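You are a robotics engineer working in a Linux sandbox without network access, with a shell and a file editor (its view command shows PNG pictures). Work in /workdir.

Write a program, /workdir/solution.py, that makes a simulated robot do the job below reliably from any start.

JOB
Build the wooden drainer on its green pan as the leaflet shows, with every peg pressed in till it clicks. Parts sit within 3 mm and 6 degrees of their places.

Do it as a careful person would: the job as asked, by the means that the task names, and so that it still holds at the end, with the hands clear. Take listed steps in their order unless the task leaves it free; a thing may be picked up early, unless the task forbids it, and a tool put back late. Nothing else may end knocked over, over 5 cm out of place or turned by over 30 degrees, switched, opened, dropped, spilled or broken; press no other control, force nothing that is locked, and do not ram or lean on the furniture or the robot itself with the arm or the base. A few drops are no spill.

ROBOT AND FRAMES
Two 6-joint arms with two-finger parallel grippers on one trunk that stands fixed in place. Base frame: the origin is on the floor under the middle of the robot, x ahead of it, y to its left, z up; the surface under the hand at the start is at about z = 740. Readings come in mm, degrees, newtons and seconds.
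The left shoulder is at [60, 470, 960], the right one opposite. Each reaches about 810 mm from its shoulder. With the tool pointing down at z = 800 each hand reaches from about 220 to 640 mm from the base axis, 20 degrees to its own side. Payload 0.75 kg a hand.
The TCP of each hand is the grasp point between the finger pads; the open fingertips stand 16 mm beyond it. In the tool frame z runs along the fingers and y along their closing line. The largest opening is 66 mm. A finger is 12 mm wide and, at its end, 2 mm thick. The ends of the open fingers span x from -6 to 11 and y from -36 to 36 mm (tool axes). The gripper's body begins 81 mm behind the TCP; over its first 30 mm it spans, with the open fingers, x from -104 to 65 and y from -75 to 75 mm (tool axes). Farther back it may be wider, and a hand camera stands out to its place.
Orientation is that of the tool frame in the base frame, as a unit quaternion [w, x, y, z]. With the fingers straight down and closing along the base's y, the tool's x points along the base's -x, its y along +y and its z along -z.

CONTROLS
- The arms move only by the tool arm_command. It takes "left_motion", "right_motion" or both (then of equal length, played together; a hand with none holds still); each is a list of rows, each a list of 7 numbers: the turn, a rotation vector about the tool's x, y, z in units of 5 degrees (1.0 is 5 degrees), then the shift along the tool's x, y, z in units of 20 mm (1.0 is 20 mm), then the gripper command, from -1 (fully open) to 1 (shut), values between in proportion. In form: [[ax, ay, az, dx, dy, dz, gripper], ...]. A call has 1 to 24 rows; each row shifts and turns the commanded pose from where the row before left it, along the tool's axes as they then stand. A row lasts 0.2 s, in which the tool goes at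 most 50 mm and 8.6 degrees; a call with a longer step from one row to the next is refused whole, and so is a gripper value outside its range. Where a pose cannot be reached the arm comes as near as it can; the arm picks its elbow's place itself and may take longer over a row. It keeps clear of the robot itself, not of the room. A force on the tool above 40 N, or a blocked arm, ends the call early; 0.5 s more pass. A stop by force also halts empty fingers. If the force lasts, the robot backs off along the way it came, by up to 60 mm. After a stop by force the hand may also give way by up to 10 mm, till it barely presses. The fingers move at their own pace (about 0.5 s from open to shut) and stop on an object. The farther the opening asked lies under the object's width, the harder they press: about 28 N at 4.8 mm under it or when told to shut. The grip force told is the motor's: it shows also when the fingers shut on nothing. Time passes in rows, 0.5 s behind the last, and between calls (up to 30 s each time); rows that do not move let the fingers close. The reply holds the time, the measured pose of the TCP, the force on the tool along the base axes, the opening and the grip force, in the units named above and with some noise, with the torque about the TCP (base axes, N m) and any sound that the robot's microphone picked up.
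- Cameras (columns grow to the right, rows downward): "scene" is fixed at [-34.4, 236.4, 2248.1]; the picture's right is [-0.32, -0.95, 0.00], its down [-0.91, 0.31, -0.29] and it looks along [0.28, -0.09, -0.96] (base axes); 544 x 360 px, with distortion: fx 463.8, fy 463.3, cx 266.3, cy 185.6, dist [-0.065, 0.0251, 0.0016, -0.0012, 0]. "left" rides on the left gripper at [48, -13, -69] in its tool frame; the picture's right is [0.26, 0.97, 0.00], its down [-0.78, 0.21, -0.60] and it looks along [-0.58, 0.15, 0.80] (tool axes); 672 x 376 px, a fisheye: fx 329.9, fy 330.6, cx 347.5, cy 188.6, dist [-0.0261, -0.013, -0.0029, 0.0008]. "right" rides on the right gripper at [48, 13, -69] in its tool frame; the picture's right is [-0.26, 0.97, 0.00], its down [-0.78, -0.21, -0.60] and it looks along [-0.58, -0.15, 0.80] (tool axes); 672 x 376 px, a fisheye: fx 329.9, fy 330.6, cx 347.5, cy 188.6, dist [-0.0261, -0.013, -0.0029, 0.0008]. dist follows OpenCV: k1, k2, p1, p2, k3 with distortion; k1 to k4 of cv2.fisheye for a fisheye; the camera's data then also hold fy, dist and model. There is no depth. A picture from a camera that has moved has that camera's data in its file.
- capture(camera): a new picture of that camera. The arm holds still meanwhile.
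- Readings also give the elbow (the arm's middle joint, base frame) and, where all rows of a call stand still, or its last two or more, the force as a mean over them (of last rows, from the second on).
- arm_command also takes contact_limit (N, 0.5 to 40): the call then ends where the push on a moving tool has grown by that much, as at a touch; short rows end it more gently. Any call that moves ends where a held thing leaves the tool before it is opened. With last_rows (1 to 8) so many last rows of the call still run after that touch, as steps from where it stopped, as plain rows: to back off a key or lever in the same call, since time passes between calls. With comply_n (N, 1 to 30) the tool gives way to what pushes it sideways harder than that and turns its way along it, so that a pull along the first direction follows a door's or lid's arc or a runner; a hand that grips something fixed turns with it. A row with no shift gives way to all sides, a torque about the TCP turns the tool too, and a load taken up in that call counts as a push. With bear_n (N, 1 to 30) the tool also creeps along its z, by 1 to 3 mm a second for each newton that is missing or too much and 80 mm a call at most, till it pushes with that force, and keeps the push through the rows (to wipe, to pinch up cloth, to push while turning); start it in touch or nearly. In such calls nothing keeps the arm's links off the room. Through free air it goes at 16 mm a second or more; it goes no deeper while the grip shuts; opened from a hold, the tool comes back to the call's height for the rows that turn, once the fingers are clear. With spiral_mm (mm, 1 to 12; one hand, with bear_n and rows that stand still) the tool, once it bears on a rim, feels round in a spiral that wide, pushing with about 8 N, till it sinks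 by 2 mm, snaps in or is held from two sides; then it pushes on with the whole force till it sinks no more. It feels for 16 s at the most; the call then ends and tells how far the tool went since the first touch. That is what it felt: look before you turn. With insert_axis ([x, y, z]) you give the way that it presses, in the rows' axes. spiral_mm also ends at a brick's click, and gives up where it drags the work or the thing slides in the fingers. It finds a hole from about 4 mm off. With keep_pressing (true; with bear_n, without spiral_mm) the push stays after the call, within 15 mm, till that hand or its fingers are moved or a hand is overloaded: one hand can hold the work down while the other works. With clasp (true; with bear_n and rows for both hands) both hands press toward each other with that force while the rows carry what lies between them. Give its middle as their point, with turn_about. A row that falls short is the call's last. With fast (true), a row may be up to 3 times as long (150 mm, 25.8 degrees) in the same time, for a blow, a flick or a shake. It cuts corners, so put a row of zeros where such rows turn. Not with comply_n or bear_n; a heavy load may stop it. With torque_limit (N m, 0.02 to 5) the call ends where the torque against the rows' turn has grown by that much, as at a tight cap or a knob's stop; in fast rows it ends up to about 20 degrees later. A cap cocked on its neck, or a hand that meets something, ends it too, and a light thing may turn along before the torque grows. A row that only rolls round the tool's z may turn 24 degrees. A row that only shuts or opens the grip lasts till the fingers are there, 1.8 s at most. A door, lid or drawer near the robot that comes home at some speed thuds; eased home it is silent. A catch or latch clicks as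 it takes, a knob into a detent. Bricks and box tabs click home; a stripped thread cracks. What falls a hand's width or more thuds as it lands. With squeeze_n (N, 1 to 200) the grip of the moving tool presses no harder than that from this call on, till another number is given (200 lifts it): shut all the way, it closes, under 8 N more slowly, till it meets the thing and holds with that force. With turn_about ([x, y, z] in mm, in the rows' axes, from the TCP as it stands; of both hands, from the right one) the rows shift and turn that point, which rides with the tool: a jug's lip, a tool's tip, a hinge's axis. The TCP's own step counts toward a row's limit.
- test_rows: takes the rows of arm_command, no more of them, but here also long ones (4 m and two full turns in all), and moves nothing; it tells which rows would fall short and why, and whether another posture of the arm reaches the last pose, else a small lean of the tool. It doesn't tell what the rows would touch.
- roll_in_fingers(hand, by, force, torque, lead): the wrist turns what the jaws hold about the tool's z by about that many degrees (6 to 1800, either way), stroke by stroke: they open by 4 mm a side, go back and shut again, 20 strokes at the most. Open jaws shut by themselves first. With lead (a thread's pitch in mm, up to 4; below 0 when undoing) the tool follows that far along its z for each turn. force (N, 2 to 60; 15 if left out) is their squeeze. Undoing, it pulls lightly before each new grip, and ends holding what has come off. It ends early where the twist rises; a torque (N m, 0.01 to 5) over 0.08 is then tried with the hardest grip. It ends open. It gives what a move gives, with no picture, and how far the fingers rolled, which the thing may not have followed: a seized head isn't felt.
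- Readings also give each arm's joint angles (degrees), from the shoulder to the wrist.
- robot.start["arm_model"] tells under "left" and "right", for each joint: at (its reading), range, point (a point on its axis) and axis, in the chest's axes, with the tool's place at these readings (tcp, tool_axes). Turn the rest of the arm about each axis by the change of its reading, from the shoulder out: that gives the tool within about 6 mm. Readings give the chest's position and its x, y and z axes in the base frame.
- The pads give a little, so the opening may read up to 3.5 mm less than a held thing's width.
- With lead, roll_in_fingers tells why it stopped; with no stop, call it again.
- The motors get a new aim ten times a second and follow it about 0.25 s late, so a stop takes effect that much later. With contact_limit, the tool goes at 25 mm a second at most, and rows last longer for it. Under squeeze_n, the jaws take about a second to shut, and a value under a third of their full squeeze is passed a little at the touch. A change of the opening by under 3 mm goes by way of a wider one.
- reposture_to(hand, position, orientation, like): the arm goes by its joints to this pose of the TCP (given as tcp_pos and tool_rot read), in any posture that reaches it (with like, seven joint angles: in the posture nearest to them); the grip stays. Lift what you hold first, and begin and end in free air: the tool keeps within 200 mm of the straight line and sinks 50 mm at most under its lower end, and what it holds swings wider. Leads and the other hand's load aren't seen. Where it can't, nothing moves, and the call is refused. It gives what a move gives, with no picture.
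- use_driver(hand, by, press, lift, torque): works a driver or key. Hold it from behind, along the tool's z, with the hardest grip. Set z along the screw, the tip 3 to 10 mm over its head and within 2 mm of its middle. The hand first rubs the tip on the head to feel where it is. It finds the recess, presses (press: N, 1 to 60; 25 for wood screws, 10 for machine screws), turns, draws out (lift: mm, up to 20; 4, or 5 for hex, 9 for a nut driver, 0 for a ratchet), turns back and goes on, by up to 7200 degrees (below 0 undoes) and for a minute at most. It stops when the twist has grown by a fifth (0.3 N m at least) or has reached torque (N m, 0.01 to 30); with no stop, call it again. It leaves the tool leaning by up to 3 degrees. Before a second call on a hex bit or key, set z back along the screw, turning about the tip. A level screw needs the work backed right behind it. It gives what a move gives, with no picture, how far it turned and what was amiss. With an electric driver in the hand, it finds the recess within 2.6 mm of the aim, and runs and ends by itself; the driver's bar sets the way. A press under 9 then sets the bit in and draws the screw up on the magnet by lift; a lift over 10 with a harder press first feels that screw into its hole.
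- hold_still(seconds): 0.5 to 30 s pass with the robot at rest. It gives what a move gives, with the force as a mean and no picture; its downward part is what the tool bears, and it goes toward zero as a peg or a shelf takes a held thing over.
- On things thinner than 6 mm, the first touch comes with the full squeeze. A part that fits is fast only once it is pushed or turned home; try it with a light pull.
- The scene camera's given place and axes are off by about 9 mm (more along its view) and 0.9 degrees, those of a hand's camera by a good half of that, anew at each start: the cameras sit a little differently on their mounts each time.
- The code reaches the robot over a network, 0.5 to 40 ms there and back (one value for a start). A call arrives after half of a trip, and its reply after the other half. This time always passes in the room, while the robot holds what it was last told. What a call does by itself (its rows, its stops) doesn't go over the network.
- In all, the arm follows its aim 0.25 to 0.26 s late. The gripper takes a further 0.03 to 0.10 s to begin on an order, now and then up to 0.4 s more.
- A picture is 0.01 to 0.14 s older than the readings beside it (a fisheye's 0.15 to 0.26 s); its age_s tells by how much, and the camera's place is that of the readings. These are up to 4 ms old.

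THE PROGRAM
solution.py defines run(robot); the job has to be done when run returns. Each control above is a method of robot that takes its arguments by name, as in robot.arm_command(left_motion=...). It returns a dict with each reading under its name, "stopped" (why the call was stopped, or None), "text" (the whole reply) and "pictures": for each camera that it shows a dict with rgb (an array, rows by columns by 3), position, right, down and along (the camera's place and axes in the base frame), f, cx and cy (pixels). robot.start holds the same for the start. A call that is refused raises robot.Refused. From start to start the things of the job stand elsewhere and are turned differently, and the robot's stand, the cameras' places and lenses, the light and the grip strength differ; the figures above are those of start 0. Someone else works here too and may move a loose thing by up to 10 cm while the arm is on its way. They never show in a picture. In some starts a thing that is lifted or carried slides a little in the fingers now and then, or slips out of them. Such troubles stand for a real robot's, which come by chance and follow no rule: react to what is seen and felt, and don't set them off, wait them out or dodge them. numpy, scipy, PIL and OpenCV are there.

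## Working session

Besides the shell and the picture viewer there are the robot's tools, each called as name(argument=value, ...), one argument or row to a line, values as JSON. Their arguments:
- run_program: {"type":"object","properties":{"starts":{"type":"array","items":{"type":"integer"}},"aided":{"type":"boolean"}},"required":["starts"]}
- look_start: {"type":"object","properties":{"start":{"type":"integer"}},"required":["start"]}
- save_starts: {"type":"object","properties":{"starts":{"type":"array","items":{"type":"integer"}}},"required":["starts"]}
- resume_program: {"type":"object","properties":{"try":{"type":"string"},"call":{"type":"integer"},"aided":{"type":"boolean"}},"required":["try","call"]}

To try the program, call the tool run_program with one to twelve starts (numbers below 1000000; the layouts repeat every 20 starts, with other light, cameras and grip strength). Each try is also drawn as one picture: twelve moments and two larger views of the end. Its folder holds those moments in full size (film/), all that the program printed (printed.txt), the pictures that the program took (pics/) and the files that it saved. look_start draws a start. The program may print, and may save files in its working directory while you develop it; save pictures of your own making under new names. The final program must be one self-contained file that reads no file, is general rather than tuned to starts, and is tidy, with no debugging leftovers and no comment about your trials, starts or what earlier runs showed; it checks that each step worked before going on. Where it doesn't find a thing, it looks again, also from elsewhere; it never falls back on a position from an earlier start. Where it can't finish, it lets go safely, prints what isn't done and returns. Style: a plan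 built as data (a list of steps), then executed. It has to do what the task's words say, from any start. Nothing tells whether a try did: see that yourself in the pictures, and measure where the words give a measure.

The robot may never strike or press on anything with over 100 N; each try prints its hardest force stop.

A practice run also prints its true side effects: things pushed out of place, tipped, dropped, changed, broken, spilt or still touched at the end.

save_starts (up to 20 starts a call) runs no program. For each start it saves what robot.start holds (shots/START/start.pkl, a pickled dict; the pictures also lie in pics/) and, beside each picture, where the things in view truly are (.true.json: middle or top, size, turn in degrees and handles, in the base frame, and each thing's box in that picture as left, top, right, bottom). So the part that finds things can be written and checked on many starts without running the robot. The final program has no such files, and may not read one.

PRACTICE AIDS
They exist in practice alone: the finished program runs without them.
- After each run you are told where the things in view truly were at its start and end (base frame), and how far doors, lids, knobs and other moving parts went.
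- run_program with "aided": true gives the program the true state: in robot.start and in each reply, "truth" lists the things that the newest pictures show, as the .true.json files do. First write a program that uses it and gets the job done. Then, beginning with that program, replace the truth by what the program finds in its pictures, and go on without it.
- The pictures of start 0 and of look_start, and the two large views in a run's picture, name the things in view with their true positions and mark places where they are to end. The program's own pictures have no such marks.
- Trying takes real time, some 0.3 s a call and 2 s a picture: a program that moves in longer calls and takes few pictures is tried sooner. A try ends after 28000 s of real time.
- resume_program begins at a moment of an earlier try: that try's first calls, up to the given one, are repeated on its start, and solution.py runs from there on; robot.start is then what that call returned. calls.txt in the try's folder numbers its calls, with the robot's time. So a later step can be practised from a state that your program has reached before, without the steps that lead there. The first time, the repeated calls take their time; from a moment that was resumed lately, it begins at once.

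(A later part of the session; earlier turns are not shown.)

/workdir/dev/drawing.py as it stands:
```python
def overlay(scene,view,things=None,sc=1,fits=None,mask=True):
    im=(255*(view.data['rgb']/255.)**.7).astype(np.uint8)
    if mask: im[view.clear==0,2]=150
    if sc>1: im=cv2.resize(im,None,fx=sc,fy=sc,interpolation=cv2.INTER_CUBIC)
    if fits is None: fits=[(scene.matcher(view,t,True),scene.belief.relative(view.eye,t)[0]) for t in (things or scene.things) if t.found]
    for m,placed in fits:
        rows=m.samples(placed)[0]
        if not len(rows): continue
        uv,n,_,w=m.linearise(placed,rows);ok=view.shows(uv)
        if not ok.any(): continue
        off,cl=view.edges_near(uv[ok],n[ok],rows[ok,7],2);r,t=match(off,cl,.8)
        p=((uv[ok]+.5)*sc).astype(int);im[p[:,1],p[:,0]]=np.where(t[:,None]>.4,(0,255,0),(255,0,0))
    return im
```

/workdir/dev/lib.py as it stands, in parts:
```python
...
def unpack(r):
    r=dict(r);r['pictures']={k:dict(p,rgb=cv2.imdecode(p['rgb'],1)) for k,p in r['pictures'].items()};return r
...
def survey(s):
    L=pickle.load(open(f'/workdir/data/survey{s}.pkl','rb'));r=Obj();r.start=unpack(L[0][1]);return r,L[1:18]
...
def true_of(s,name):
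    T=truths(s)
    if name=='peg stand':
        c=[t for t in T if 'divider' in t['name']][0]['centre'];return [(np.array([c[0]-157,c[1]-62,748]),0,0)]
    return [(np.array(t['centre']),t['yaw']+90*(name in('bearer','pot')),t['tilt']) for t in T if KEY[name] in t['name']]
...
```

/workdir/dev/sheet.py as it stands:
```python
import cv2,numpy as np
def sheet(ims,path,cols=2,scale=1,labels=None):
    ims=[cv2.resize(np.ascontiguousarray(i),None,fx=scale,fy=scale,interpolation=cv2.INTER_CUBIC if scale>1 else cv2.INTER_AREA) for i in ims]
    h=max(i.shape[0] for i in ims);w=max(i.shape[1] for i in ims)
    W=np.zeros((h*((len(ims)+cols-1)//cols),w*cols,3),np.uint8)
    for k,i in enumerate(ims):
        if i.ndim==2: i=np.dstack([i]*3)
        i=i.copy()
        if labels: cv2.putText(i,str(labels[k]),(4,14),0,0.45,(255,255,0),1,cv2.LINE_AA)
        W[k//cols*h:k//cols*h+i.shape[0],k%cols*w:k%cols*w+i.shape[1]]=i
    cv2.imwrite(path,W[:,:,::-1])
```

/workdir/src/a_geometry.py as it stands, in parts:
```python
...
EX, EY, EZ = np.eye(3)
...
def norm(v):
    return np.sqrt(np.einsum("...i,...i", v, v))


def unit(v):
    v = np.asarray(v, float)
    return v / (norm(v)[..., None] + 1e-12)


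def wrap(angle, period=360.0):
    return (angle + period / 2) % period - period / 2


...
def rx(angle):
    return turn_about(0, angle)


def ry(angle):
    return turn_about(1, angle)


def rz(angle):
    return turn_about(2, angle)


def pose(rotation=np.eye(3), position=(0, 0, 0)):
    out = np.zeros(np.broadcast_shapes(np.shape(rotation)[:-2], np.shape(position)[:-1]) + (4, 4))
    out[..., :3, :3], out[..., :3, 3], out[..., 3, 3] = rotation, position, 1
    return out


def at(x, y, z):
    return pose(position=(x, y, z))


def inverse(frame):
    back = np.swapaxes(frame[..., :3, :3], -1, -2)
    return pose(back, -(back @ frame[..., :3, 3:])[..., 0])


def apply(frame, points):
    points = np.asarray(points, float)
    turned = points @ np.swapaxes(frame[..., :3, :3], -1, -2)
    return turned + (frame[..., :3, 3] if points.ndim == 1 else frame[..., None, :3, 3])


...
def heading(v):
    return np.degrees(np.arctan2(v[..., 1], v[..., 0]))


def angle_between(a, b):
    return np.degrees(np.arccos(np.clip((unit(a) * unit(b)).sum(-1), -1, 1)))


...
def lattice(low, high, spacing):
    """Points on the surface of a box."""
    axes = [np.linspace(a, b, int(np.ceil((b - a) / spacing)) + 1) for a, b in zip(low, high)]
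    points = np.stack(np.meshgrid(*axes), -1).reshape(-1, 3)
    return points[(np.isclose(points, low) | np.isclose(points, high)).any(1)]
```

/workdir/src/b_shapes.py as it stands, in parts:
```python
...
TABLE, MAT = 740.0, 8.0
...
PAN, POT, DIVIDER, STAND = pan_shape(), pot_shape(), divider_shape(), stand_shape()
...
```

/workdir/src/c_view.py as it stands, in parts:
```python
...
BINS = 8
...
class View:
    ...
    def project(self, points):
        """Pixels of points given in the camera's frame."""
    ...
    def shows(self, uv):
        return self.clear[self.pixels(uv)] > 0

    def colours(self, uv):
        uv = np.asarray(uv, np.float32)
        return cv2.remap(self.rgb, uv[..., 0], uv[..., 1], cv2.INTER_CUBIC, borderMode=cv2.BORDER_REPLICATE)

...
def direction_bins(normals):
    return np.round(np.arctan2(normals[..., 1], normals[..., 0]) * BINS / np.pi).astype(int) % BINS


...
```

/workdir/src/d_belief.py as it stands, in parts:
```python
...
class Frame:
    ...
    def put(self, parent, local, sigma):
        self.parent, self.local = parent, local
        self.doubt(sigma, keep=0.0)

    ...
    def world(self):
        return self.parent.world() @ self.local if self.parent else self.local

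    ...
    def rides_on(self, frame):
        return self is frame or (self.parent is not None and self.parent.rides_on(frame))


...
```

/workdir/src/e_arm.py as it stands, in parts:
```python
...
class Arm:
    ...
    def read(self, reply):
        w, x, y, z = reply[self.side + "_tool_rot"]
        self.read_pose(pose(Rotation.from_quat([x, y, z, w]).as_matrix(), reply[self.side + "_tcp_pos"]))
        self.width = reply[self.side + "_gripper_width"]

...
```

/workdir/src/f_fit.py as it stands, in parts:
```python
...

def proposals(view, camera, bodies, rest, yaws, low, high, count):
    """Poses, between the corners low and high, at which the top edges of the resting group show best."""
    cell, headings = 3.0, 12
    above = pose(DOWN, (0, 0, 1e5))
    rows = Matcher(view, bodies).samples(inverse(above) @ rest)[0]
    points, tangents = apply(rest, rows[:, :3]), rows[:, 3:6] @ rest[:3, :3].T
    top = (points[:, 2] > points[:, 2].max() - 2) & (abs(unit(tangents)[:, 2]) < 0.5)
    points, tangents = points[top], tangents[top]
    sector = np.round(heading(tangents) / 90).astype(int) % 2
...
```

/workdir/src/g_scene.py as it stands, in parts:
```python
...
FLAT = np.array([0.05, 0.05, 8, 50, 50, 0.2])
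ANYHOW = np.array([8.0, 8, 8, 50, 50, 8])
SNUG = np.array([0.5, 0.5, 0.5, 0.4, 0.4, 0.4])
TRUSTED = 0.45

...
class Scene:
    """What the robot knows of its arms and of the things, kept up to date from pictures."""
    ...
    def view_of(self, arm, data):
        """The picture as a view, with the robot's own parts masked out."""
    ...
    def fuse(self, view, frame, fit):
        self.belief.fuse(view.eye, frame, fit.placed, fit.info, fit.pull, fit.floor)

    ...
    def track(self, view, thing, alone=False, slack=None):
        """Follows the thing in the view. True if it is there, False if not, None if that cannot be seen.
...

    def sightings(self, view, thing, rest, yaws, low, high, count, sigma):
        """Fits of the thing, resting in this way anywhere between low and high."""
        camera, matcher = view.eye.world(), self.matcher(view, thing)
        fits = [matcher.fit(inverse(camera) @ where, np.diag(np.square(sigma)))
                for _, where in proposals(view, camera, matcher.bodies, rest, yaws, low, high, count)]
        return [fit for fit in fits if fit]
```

View /workdir/view/a.png

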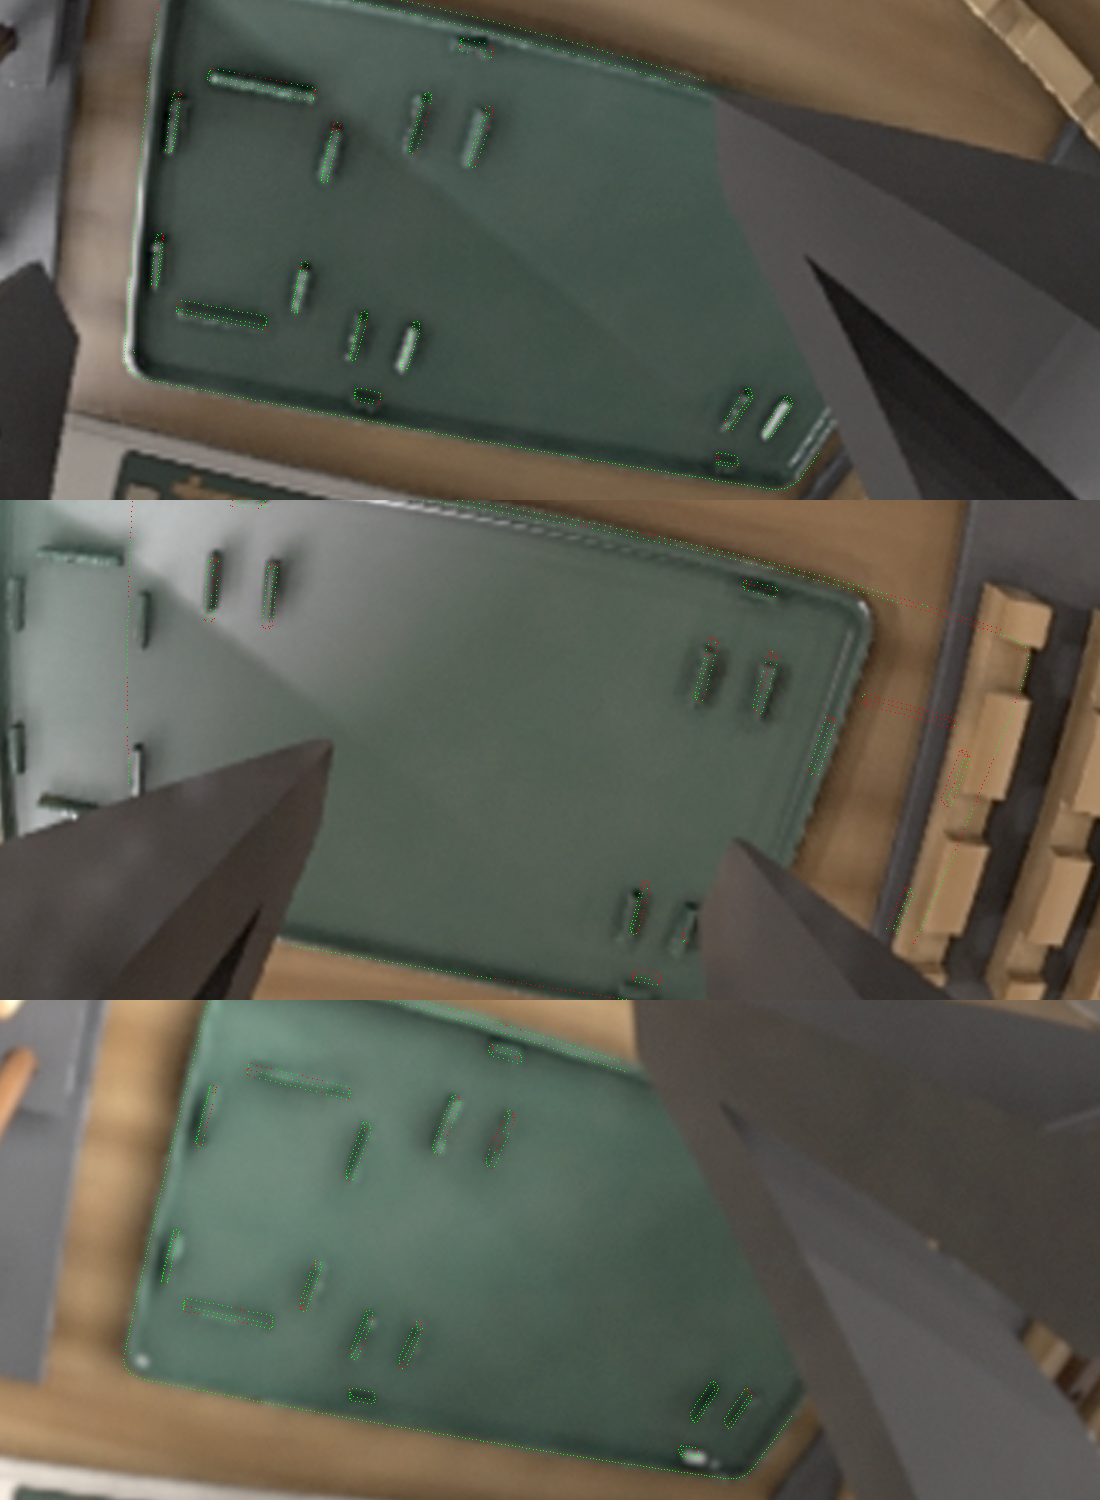

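```bash
cd /workdir; python - <<'E'
s=open('src/f_fit.py').read()
a=s.index('def proposals')
s=s[:a]+'''def template(bodies, rest, count=80):
    """Points and headings of the top edges of a resting group, with the rarer headings favoured."""
    rows = []
    for shape, local in bodies:
        where = rest @ local
        edges = shape.edges(apply(inverse(where), where[:3, 3] + 1e4 * EZ))
        points, tangents = apply(where, edges[:, :3]), unit(edges[:, 3:6] @ where[:3, :3].T)
        top = points[:, 2].max()
        keep = (points[:, 2] > top - 4) & (abs(tangents[:, 2]) < 0.5)
        rows.append(np.c_[points[:, :2], np.full(len(points), round(top)), heading(tangents), edges[:, 6]][keep])
    rows = np.vstack(rows)
    sector = np.round(rows[:, 3] / 90).astype(int) % 2
    odds = np.cumsum(rows[:, 4] / np.sqrt(np.bincount(sector, rows[:, 4])[sector]))
    rows = rows[np.searchsorted(odds, (np.arange(count) + 0.5) / count * odds[-1])]
    return rows[:, :3], rows[:, 3]


def proposals(view, bodies, rest, yaws, low, high, count):
    """Poses, between the corners low and high, at which the top edges of the resting group show best."""
    cell, headings = 3.0, 12
    camera, edge_map = view.eye.world(), view.edge_map(3 if view.fisheye else 1)
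    points, directions = template(bodies, rest)
    rim = int(norm(points[:, :2]).max() / cell) + 2
    nx, ny = ((np.asarray(high) - low) / cell).astype(int) + 1
    x, y = np.meshgrid(low[0] + cell * np.arange(-rim, nx + rim), low[1] + cell * np.arange(-rim, ny + rim), indexing="ij")
    layers = {}
    for z in set(points[:, 2]):
        ground = apply(inverse(camera), np.stack([x, y, np.full_like(x, z)], -1))
        uv = view.project(ground)
        by_x, by_y = ((view.project(ground + camera[axis, :3]) - uv).astype(np.float32) for axis in (0, 1))
        pixels = view.pixels(uv)
        for k, a in enumerate(np.arange(headings) * np.pi / headings):
            across = (direction_bins(by_x * float(np.cos(a)) + by_y * float(np.sin(a))) + BINS // 2) % BINS
            layers[z, k] = edge_map[(across,) + pixels]
    scores = np.zeros((len(yaws), nx, ny), np.float32)
    for total, yaw in zip(scores, yaws):
        cells = np.round(points @ rz(yaw)[:2].T / cell).astype(int) + rim
        for (i, j), z, k in zip(cells, points[:, 2], np.round((directions + yaw) * headings / 180) % headings):
            total += layers[z, k][i:i + nx, j:j + ny]
    best, found = scores.max(0), []
    for _ in range(count):
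        i, j = np.unravel_index(best.argmax(), best.shape)
        found.append(pose(rz(yaws[scores[:, i, j].argmax()]), (low[0] + cell * i, low[1] + cell * j, 0)) @ rest)
        best[max(i - 5, 0):i + 6, max(j - 5, 0):j + 6] = -np.inf
    return found
'''
open('src/f_fit.py','w').write(s)
s=open('src/g_scene.py').read()
a=s.index('    def sightings')
s=s[:a]+'''    def sightings(self, view, things, low, high):
        """Pairs of thing and fit for what of their kinds lies between low and high, the clearest first."""
        back, seen = inverse(view.eye.world()), []
        for thing in {thing.shape: thing for thing in things}.values():
            matcher = self.matcher(view, thing)
            for rest, yaws in rests(thing.shape):
                for where in proposals(view, matcher.bodies, rest, yaws, low, high, 4):
                    sigma = abs(rest[:3, :3].T) @ np.array([(2.5, 2.5, 1.5), (3, 3, 6)]).T
                    fit = matcher.fit(back @ where, np.diag(sigma.T.ravel() ** 2))
                    if fit and fit.score > TRUSTED and fit.share > 0.3:
                        seen.append((thing, fit))
        taken = [(thing.shape, back @ thing.world()) for thing in self.things if thing.found]
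        for thing, fit in sorted(seen, key=lambda pair: (TRUSTED - pair[1].score) * pair[1].seen):
            if not any(overlap(thing.shape, fit.placed, *body) for body in taken):
                taken.append((thing.shape, fit.placed))
                yield thing, fit

    def detect(self, view, things, low, high):
        """Looks between low and high for those of the things that are not found."""
        wanted = [thing for thing in things if not thing.found]
        for kind, fit in list(self.sightings(view, wanted, low, high)):
            thing = next((each for each in wanted if each.shape is kind.shape and not each.found), None)
            if thing and fit.score > CERTAIN and fit.share > 0.7:
                where = view.eye.world() @ fit.placed
                if thing.shape in (PAN, STAND):
                    height = rests(thing.shape)[0][0][2, 3]
                    thing.put(None, pose(rz(heading(where[:3, 0])), (*where[:2, 3], height)), FLAT)
                else:
                    thing.put(None, where, ANYHOW)
                thing.found = True
                self.fuse(view, thing, fit)


def rests(shape):
    """The ways in which a thing may lie on the table, each with the turns to try."""
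    if shape is PAN:
        return [(at(0, 0, TABLE + PAN.half[2]), np.arange(0, 360, 2))]
    if shape is STAND:
        return [(at(0, 0, TABLE + MAT), np.arange(-14, 15, 2))]
    if shape.round:
        ways = [(ry(90), 180)]
    elif shape is DIVIDER:
        ways = [(rx(90), 360)]
    elif shape is POT:
        ways = [(rx(0), 180)]
    else:
        ways = [(rx(0), 180), (rx(90), 360), (rx(180), 180)]
    return [(pose(way, (0, 0, TABLE + MAT / 2 + abs(way[2]) @ shape.half)), np.arange(0, period, 250 / shape.half.max()))
            for way, period in ways]


def box_distance(half, points):
    outside = abs(points) - half
    return norm(np.maximum(outside, 0)) + np.minimum(outside.max(-1), 0)


def overlap(shape, where, other_shape, other_where):
    """Whether two bodies, given in a camera's frame, claim much the same room."""
    for (a, a_pose), (b, b_pose) in itertools.permutations([(shape, where), (other_shape, other_where)]):
        points = apply(a_pose, lattice(5 - np.maximum(a.half, 5), np.maximum(a.half, 5) - 5, 12))
        inside = [box_distance(b.half, apply(inverse(b_pose), points * scale)) < 1 for scale in (0.96, 1, 1.04)]
        if np.any(inside, 0).mean() > 0.2:
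            return True
    return False
'''
s=s.replace("TRUSTED = 0.45","TRUSTED, CERTAIN = 0.45, 0.58")
open('src/g_scene.py','w').write(s)
E
cat > dev/det1.py <<'E'
exec(open('/workdir/dev/lib.py').read())
cv2.setNumThreads(1)
def job(s):
    r,L=survey(s);S=Scene(r);out=[];k=-1;t0=time.process_time()
    orig=S.sightings
    def spy(v,*a):
        for t,f in orig(v,*a):
            W=v.eye.world()@f.placed;roll=angle_between(W[:3,2],EZ)
            d=min((norm(W[:2,3]-c[:2])+2*abs(wrap(heading(W[:3,0])-y,360 if t is S.pan else 180))+(abs(tl-roll)>45)*100) for c,y,tl in true_of(s,t.name))
            if f.score>.53: out.append(f"{k}{t.name[:3]}:{f.score:.2f}/{f.share:.1f}"+('!%d'%d if d>40 else ''))
            yield t,f
    S.sightings=spy
    for e in L:
        if e[0]=='move': getattr(S,e[1]).read(e[5]);continue
        k+=1
        if k==5: continue
        v=S.view_of(getattr(S,e[1],None),unpack(e[2])['pictures'][e[1]])
        for t in S.things:
            if t.found and not t.parent:
                if S.track(v,t) is False: out.append(f'{k}LOST{t.name}')
        if k in(1,8): S.detect(v,[S.pan],(300,-200),(700,300))
        if k in(6,7): 
            S.detect(v,[S.stand],(250,-500),(650,-100))
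            for t in S.things[8:]: t.found=S.stand.found
        if k in(0,7,8): S.detect(v,[S.pot],(250,-650),(800,-150))
        if k in(1,2,3): S.detect(v,S.bars,(230,-150),(750,800))
    err=[]
    for t in S.things[:8]:
        W=t.world();err.append('%.1f'%min(norm(W[:3,3]-c) for c,y,tl in true_of(s,t.name)) if t.found else '-')
    return f"{s} t={time.process_time()-t0:.0f} "+' '.join(out)+'\n     err '+' '.join(err)
from multiprocessing import Pool
print('\n'.join(Pool(2).map(job,range(12))))
E
export OMP_NUM_THREADS=1 OPENBLAS_NUM_THREADS=1; time python dev/det1.py
```

```text
multiprocessing.pool.RemoteTraceback: 
"""
Traceback (most recent call last):
  File "/workdir/dev/det1.py", line 23, in job
    S.detect(v,[S.stand],(250,-500),(650,-100))
    ~~~~~~~~^^^^^^^^^^^^^^^^^^^^^^^^^^^^^^^^^^^
  File "/workdir/src/g_scene.py", line 129, in detect
    for kind, fit in list(self.sightings(view, wanted, low, high)):
                     ~~~~^^^^^^^^^^^^^^^^^^^^^^^^^^^^^^^^^^^^^^^^^
  File "/workdir/dev/det1.py", line 7, in spy
    for t,f in orig(v,*a):
               ~~~~^^^^^^
  File "/workdir/src/g_scene.py", line 115, in sightings
    for where in proposals(view, matcher.bodies, rest, yaws, low, high, 4):
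                 ~~~~~~~~~^^^^^^^^^^^^^^^^^^^^^^^^^^^^^^^^^^^^^^^^^^^^^^^^
  File "/workdir/src/f_fit.py", line 144, in proposals
    points, directions = template(bodies, rest)
                         ~~~~~~~~^^^^^^^^^^^^^^
  File "/workdir/src/f_fit.py", line 130, in template
    top = points[:, 2].max()
ValueError: zero-size array to reduction operation maximum which has no identity
"""

The above exception was the direct cause of the following exception:

Traceback (most recent call last):
  File "/workdir/dev/det1.py", line 32, in <module>
    print('\n'.join(Pool(2).map(job,range(12))))
                    ~~~~~~~~~~~^^^^^^^^^^^^^^^
ValueError: zero-size array to reduction operation maximum which has no identity

real	0m17.303s
user	0m31.309s
sys	0m0.573s
```

```bash
cd /workdir; sed -i 's/top = points\[:, 2\].max()/top = points[:, 2].max(initial=0)/' src/f_fit.py; python - <<'E'
s=open('src/g_scene.py').read()
s=s.replace('''                thing.found = True
                self.fuse''','''                for each in self.things:
                    each.found |= each.rides_on(thing)
                self.fuse''')
open('src/g_scene.py','w').write(s)
E
export OMP_NUM_THREADS=1 OPENBLAS_NUM_THREADS=1; time python dev/det1.py 2>&1 | tail -30
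```

```text
0 t=5 0pot:0.62/1.0!501 0pot:0.56/0.8!553 1pan:0.76/0.7 1pla:0.85/0.8 1pla:0.80/1.0!52 1bea:0.77/1.0 1bea:0.78/0.9 1gla:0.66/1.0 6LOSTpot 6peg:0.85/0.6 7LOSTpot 7peg:0.83/0.5
     err 10.0 - 325.1 12.6 9.0 14.1 10.9 11.6
1 t=7 1pan:0.72/0.8 1gla:0.74/1.0 1gla:0.71/1.0!232 2pla:0.80/1.0 2bea:0.70/0.8 2bea:0.70/1.0 3pla:0.75/1.0 6peg:0.84/0.6 7pot:0.77/1.0 7pot:0.53/0.9!178
     err 9.2 - 13.0 7.2 7.3 7.9 7.4 7.8
2 t=9 1pan:0.54/0.7 1pla:0.59/1.0!49 2pla:0.75/1.0 2bea:0.71/1.0!110 2bea:0.64/1.0 2bea:0.55/1.0!667 3gla:0.81/1.0 7peg:0.81/0.4 7pot:0.73/1.0 8pan:0.71/0.6
     err - - 20.4 14.7 13.7 14.9 11.7 15.3
3 t=6 0pot:0.73/1.0 1LOSTpot 1pla:0.76/1.0!43 1gla:0.79/1.0!46 1pla:0.77/1.0!50 2bea:0.71/1.0 2bea:0.73/1.0 6peg:0.77/0.4 7peg:0.75/0.5 8LOSTbearer 8pan:0.72/0.7
     err 11.0 - 10.2 6.0 5.7 5.9 7.1 6.9
4 t=8 0pot:0.74/1.0 1pan:0.75/0.5 1bea:0.72/1.0 2pla:0.82/1.0 2pla:0.82/1.0 2gla:0.79/1.0 2bea:0.74/1.0 6peg:0.81/0.6 7peg:0.80/1.0 8pan:0.73/0.8
     err 2.3 3.2 6.6 2.1 2.2 2.7 3.0 1.5
5 t=6 0pot:0.54/1.0!361 1pan:0.70/0.6 1pla:0.81/1.0 1gla:0.77/1.0!48 1pla:0.75/1.0!66 2bea:0.74/1.0 2bea:0.67/1.0 6LOSTplate rail 6LOSTbearer 6LOSTbearer 6peg:0.55/0.6!71 7LOSTplate rail 7peg:0.72/0.7!45 7pot:0.72/1.0 8LOSTplate rail 8pan:0.71/0.6
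     err - - 11.5 9.6 7.5 11.8 10.1 9.9
6 t=6 0pot:0.73/0.9 1LOSTpot 1pan:0.74/0.8 1pla:0.81/0.9 1gla:0.80/1.0 1bea:0.79/1.0 1pla:0.80/1.0 2LOSTpot 2bea:0.82/1.0 2bea:0.60/1.0!117 6peg:0.80/0.6 7peg:0.83/0.4
     err 8.0 - 8.7 8.9 8.9 10.4 9.1 8.1
7 t=9 0pot:0.72/1.0 1pan:0.72/0.5 2pla:0.84/1.0 2gla:0.73/1.0 2bea:0.76/1.0 2bea:0.71/1.0 3pla:0.83/1.0 6LOSTpot 7peg:0.78/0.8 8LOSTbearer 8pan:0.71/0.8
     err 26.4 18.4 18.1 17.1 17.7 15.4 20.4 19.4
8 t=7 1pan:0.67/0.5 1gla:0.70/1.0 1pla:0.72/1.0 2pla:0.83/1.0 2bea:0.75/1.0 2bea:0.73/1.0 7peg:0.85/0.6 7pot:0.76/1.0 8pan:0.72/0.8
     err 24.7 - 25.6 4.0 5.8 4.0 3.4 3.2
9 t=7 0pot:0.73/0.7 1pan:0.75/0.7 1gla:0.80/0.8 1bea:0.76/0.9 1bea:0.60/0.9!424 2pla:0.85/1.0 3pla:0.75/1.0 6LOSTbearer 6peg:0.79/0.4 7peg:0.78/0.6 8LOSTplate rail 8LOSTbearer 8pan:0.74/0.8
     err 1.6 - 6.5 4.0 3.1 4.8 3.4 357.1
10 t=7 1pan:0.74/0.7 1pla:0.82/1.0 1gla:0.74/1.0 2bea:0.76/1.0 2bea:0.72/1.0 3pla:0.83/1.0 6peg:0.83/0.6 8pot:0.62/0.7!585
     err 3.5 - 453.8 6.3 6.0 6.1 4.9 4.2
11 t=8 1pan:0.66/0.6 1pla:0.73/0.9 1bea:0.74/0.8 1bea:0.57/1.0!42 2LOSTbearer 2pla:0.81/1.0 2bea:0.73/0.7 3LOSTbearer 3LOSTbearer 3gla:0.79/1.0!46 4LOSTglass rail 4LOSTplate rail 6peg:0.86/0.4!42 7peg:0.83/0.6 8pan:0.64/0.7!56
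     err - - - 26.4 66.1 25.7 32.3 10.4
real	0m45.420s
user	1m23.716s
sys	0m1.045s
```

```bash
cd /workdir; cat > dev/det2.py <<'E'
exec(open('/workdir/dev/lib.py').read())
cv2.setNumThreads(1)
def job(s):
    r,L=survey(s);S=Scene(r);out=[];k=-1
    for e in L:
        if e[0]=='move': getattr(S,e[1]).read(e[5]);continue
        k+=1;v=S.view_of(getattr(S,e[1],None),unpack(e[2])['pictures'][e[1]]);F=[]
        if k in(1,5,8): F+=S.sightings(v,[S.pan],(300,-200),(700,300))
        if k in(5,6): F+=S.sightings(v,[S.stand],(250,-500),(650,-100))
        if k in(0,5,7,8): F+=S.sightings(v,[S.pot],(250,-650),(800,-150))
        if k in(1,2,3,5): F+=S.sightings(v,S.bars,(230,-150),(750,800))
        for t,f in F:
            W=v.eye.world()@f.placed;roll=angle_between(W[:3,2],EZ)
            d=min((norm(W[:2,3]-c[:2])+2*abs(wrap(heading(W[:3,0])-y,360 if t is S.pan else 180))+(abs(tl-roll)>45)*100) for c,y,tl in true_of(s,t.name))
            if f.score<.5 or f.share<.5: continue
            m=S.matcher(v,t)
            P=np.vstack([apply(l,np.vstack([lattice(np.minimum(a+3,(a+b)/2),np.maximum(b-3,(a+b)/2),8) for a,b in sh.boxes or [(-sh.half*[0,0,1],sh.half*[0,0,1])]])) for sh,l in m.bodies if sh is not STAND])
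            uv=v.project(apply(f.placed,P));uv=uv[v.shows(uv)];c=v.colours(uv[None])[0]+3;ch=np.c_[np.log(c[:,0]/c[:,1]),np.log(c[:,1]/c[:,2])];md=np.median(ch,0)
            o=overlay(S,v,fits=[(m,f.placed)],sc=2,mask=False);x,y=(uv.mean(0)*2).astype(int);o=np.pad(o,((150,150),(150,150),(0,0)))[y:y+300,x:x+300]
            out.append((s,k,t.name,d,f.score,f.share,f.seen,*md,np.mean(norm(ch-md)),np.percentile(c.mean(1),75)/np.median(v.rgb[v.clear>0]),o))
    return out
from multiprocessing import Pool
R=sum(Pool(2).map(job,range(12)),[]);pickle.dump(R,open('/tmp/det2.pkl','wb'));ims=[];lab=[]
for n in ('pan','peg stand','pot','bearer','plate rail','glass rail'):
    for sc in(0,1):
        g=np.array([x[4:11] for x in R if x[2]==n and (x[1]==5)==sc and x[3]<(40 if sc else 70)])
        print(n,sc,len(g),g.min(0),g.max(0))
        for x in sorted([x for x in R if x[2]==n and (x[1]==5)==sc and x[3]>=(40 if sc else 70)],key=lambda x:-x[4])[:3]:
            print('    bad',x[:2],int(x[3]),np.array(x[4:11]))
            if not sc: ims.append(x[-1]);lab.append(x[:3])
sheet(ims,'view/a.png',5,.8,lab)
E
export OMP_NUM_THREADS=1 OPENBLAS_NUM_THREADS=1; time python dev/det2.py 2>&1 | tail -50
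```

```text
pan 0 20 [  0.54   0.53 190.86  -0.38   0.02   0.04   0.55] [  0.76   0.88 304.59  -0.13   0.18   0.1    1.35]
    bad (4, 1) 491 [  0.5    0.69 212.09   0.07   0.07   0.18   0.85]
pan 1 11 [  0.67   1.   129.56  -0.32   0.06   0.04   0.73] [  0.81   1.   147.53  -0.14   0.2    0.09   0.99]
    bad (6, 5) 40 [  0.75   1.   124.1   -0.12   0.24   0.08   0.44]
    bad (10, 5) 279 [  0.52   1.   128.91   0.01   0.02   0.05   2.34]
    bad (5, 5) 504 [  0.5    1.   137.48   0.11   0.11   0.13   1.57]
peg stand 0 5 [  0.79   0.55 183.28   0.04   0.21   0.08   0.71] [  0.85   0.61 215.46   0.33   0.53   0.3    1.43]
    bad (5, 6) 71 [  0.55   0.61 219.43   0.3    0.4    0.14   1.05]
peg stand 1 12 [ 0.76  1.   87.52 -0.12  0.07  0.22  0.82] [  0.85   1.   125.08   0.12   0.27   0.28   2.51]
pot 0 21 [ 0.52  0.75 50.54  0.    0.    0.03  1.12] [  0.78   1.   159.05   0.14   0.19   0.14   2.91]
    bad (10, 8) 585 [ 0.63  0.69 75.95  0.03  0.01  0.07  2.18]
    bad (0, 0) 501 [  0.62   1.   149.86   0.04   0.07   0.06   1.1 ]
    bad (3, 8) 482 [ 0.59  0.72 64.33  0.06  0.08  0.07  2.06]
pot 1 10 [ 0.76  1.   37.52  0.02  0.05  0.02  1.78] [ 0.84  1.   52.4   0.13  0.18  0.08  3.37]
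    bad (1, 5) 357 [ 0.66  1.   44.54  0.12  0.14  0.09  1.87]
    bad (9, 5) 351 [ 0.66  1.   43.1   0.29  0.36  0.1   1.25]
    bad (7, 5) 250 [ 0.64  1.   42.89  0.2   0.28  0.04  2.31]
bearer 0 32 [  0.57   0.77 103.47   0.18   0.26   0.03   1.08] [  0.81   1.   168.65   0.32   0.43   0.12   1.93]
    bad (4, 3) 271 [ 0.7   0.97 74.08 -0.    0.07  0.05  0.42]
    bad (2, 2) 145 [  0.69   1.   116.32   0.18   0.27   0.05   1.34]
    bad (4, 2) 199 [ 0.63  1.   86.39 -0.02  0.05  0.06  0.5 ]
bearer 1 13 [ 0.68  1.   51.65  0.2   0.28  0.02  0.96] [ 0.77  1.   60.05  0.28  0.39  0.04  1.7 ]
    bad (9, 5) 127 [ 0.85  1.   44.45  0.25  0.34  0.04  1.5 ]
    bad (3, 5) 49 [ 0.81  0.75 47.96  0.29  0.45  0.04  0.78]
    bad (5, 5) 136 [ 0.8   1.   45.17  0.27  0.38  0.04  1.66]
plate rail 0 42 [  0.57   0.74 127.97   0.2    0.27   0.03   0.79] [  0.86   1.   277.24   0.33   0.48   0.11   1.97]
    bad (0, 2) 72 [  0.72   1.   180.57   0.3    0.42   0.09   1.31]
    bad (3, 3) 130 [  0.6    0.88 167.94   0.09   0.12   0.05   0.24]
    bad (7, 2) 134 [  0.52   1.   194.57   0.07   0.04   0.07   0.28]
plate rail 1 12 [ 0.75  0.98 78.6   0.21  0.28  0.03  0.61] [ 0.84  1.   93.82  0.3   0.43  0.07  1.85]
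    bad (6, 5) 153 [ 0.72  1.   43.73  0.39  0.48  0.05  0.63]
glass rail 0 23 [  0.7    0.76 153.64   0.31   0.24   0.04   0.52] [  0.84   1.   213.23   0.46   0.43   0.18   1.03]
    bad (1, 1) 210 [  0.64   1.   150.21   0.3    0.42   0.03   1.25]
    bad (0, 1) 294 [  0.61   1.   111.27   0.31   0.43   0.1    1.09]
    bad (6, 1) 346 [ 0.59  1.   98.28  0.33  0.44  0.05  1.2 ]
glass rail 1 6 [ 0.69  0.68 55.86  0.3   0.24  0.05  0.52] [ 0.84  1.   79.8   0.4   0.36  0.07  1.05]
    bad (10, 5) 55 [ 0.82  1.   75.29  0.21  0.29  0.04  1.14]
    bad (3, 5) 53 [ 0.8   1.   75.06  0.28  0.4   0.06  0.87]
    bad (2, 5) 56 [ 0.78  1.   72.32  0.24  0.3   0.03  0.97]
real	1m4.792s
user	2m6.383s
sys	0m1.346s
```

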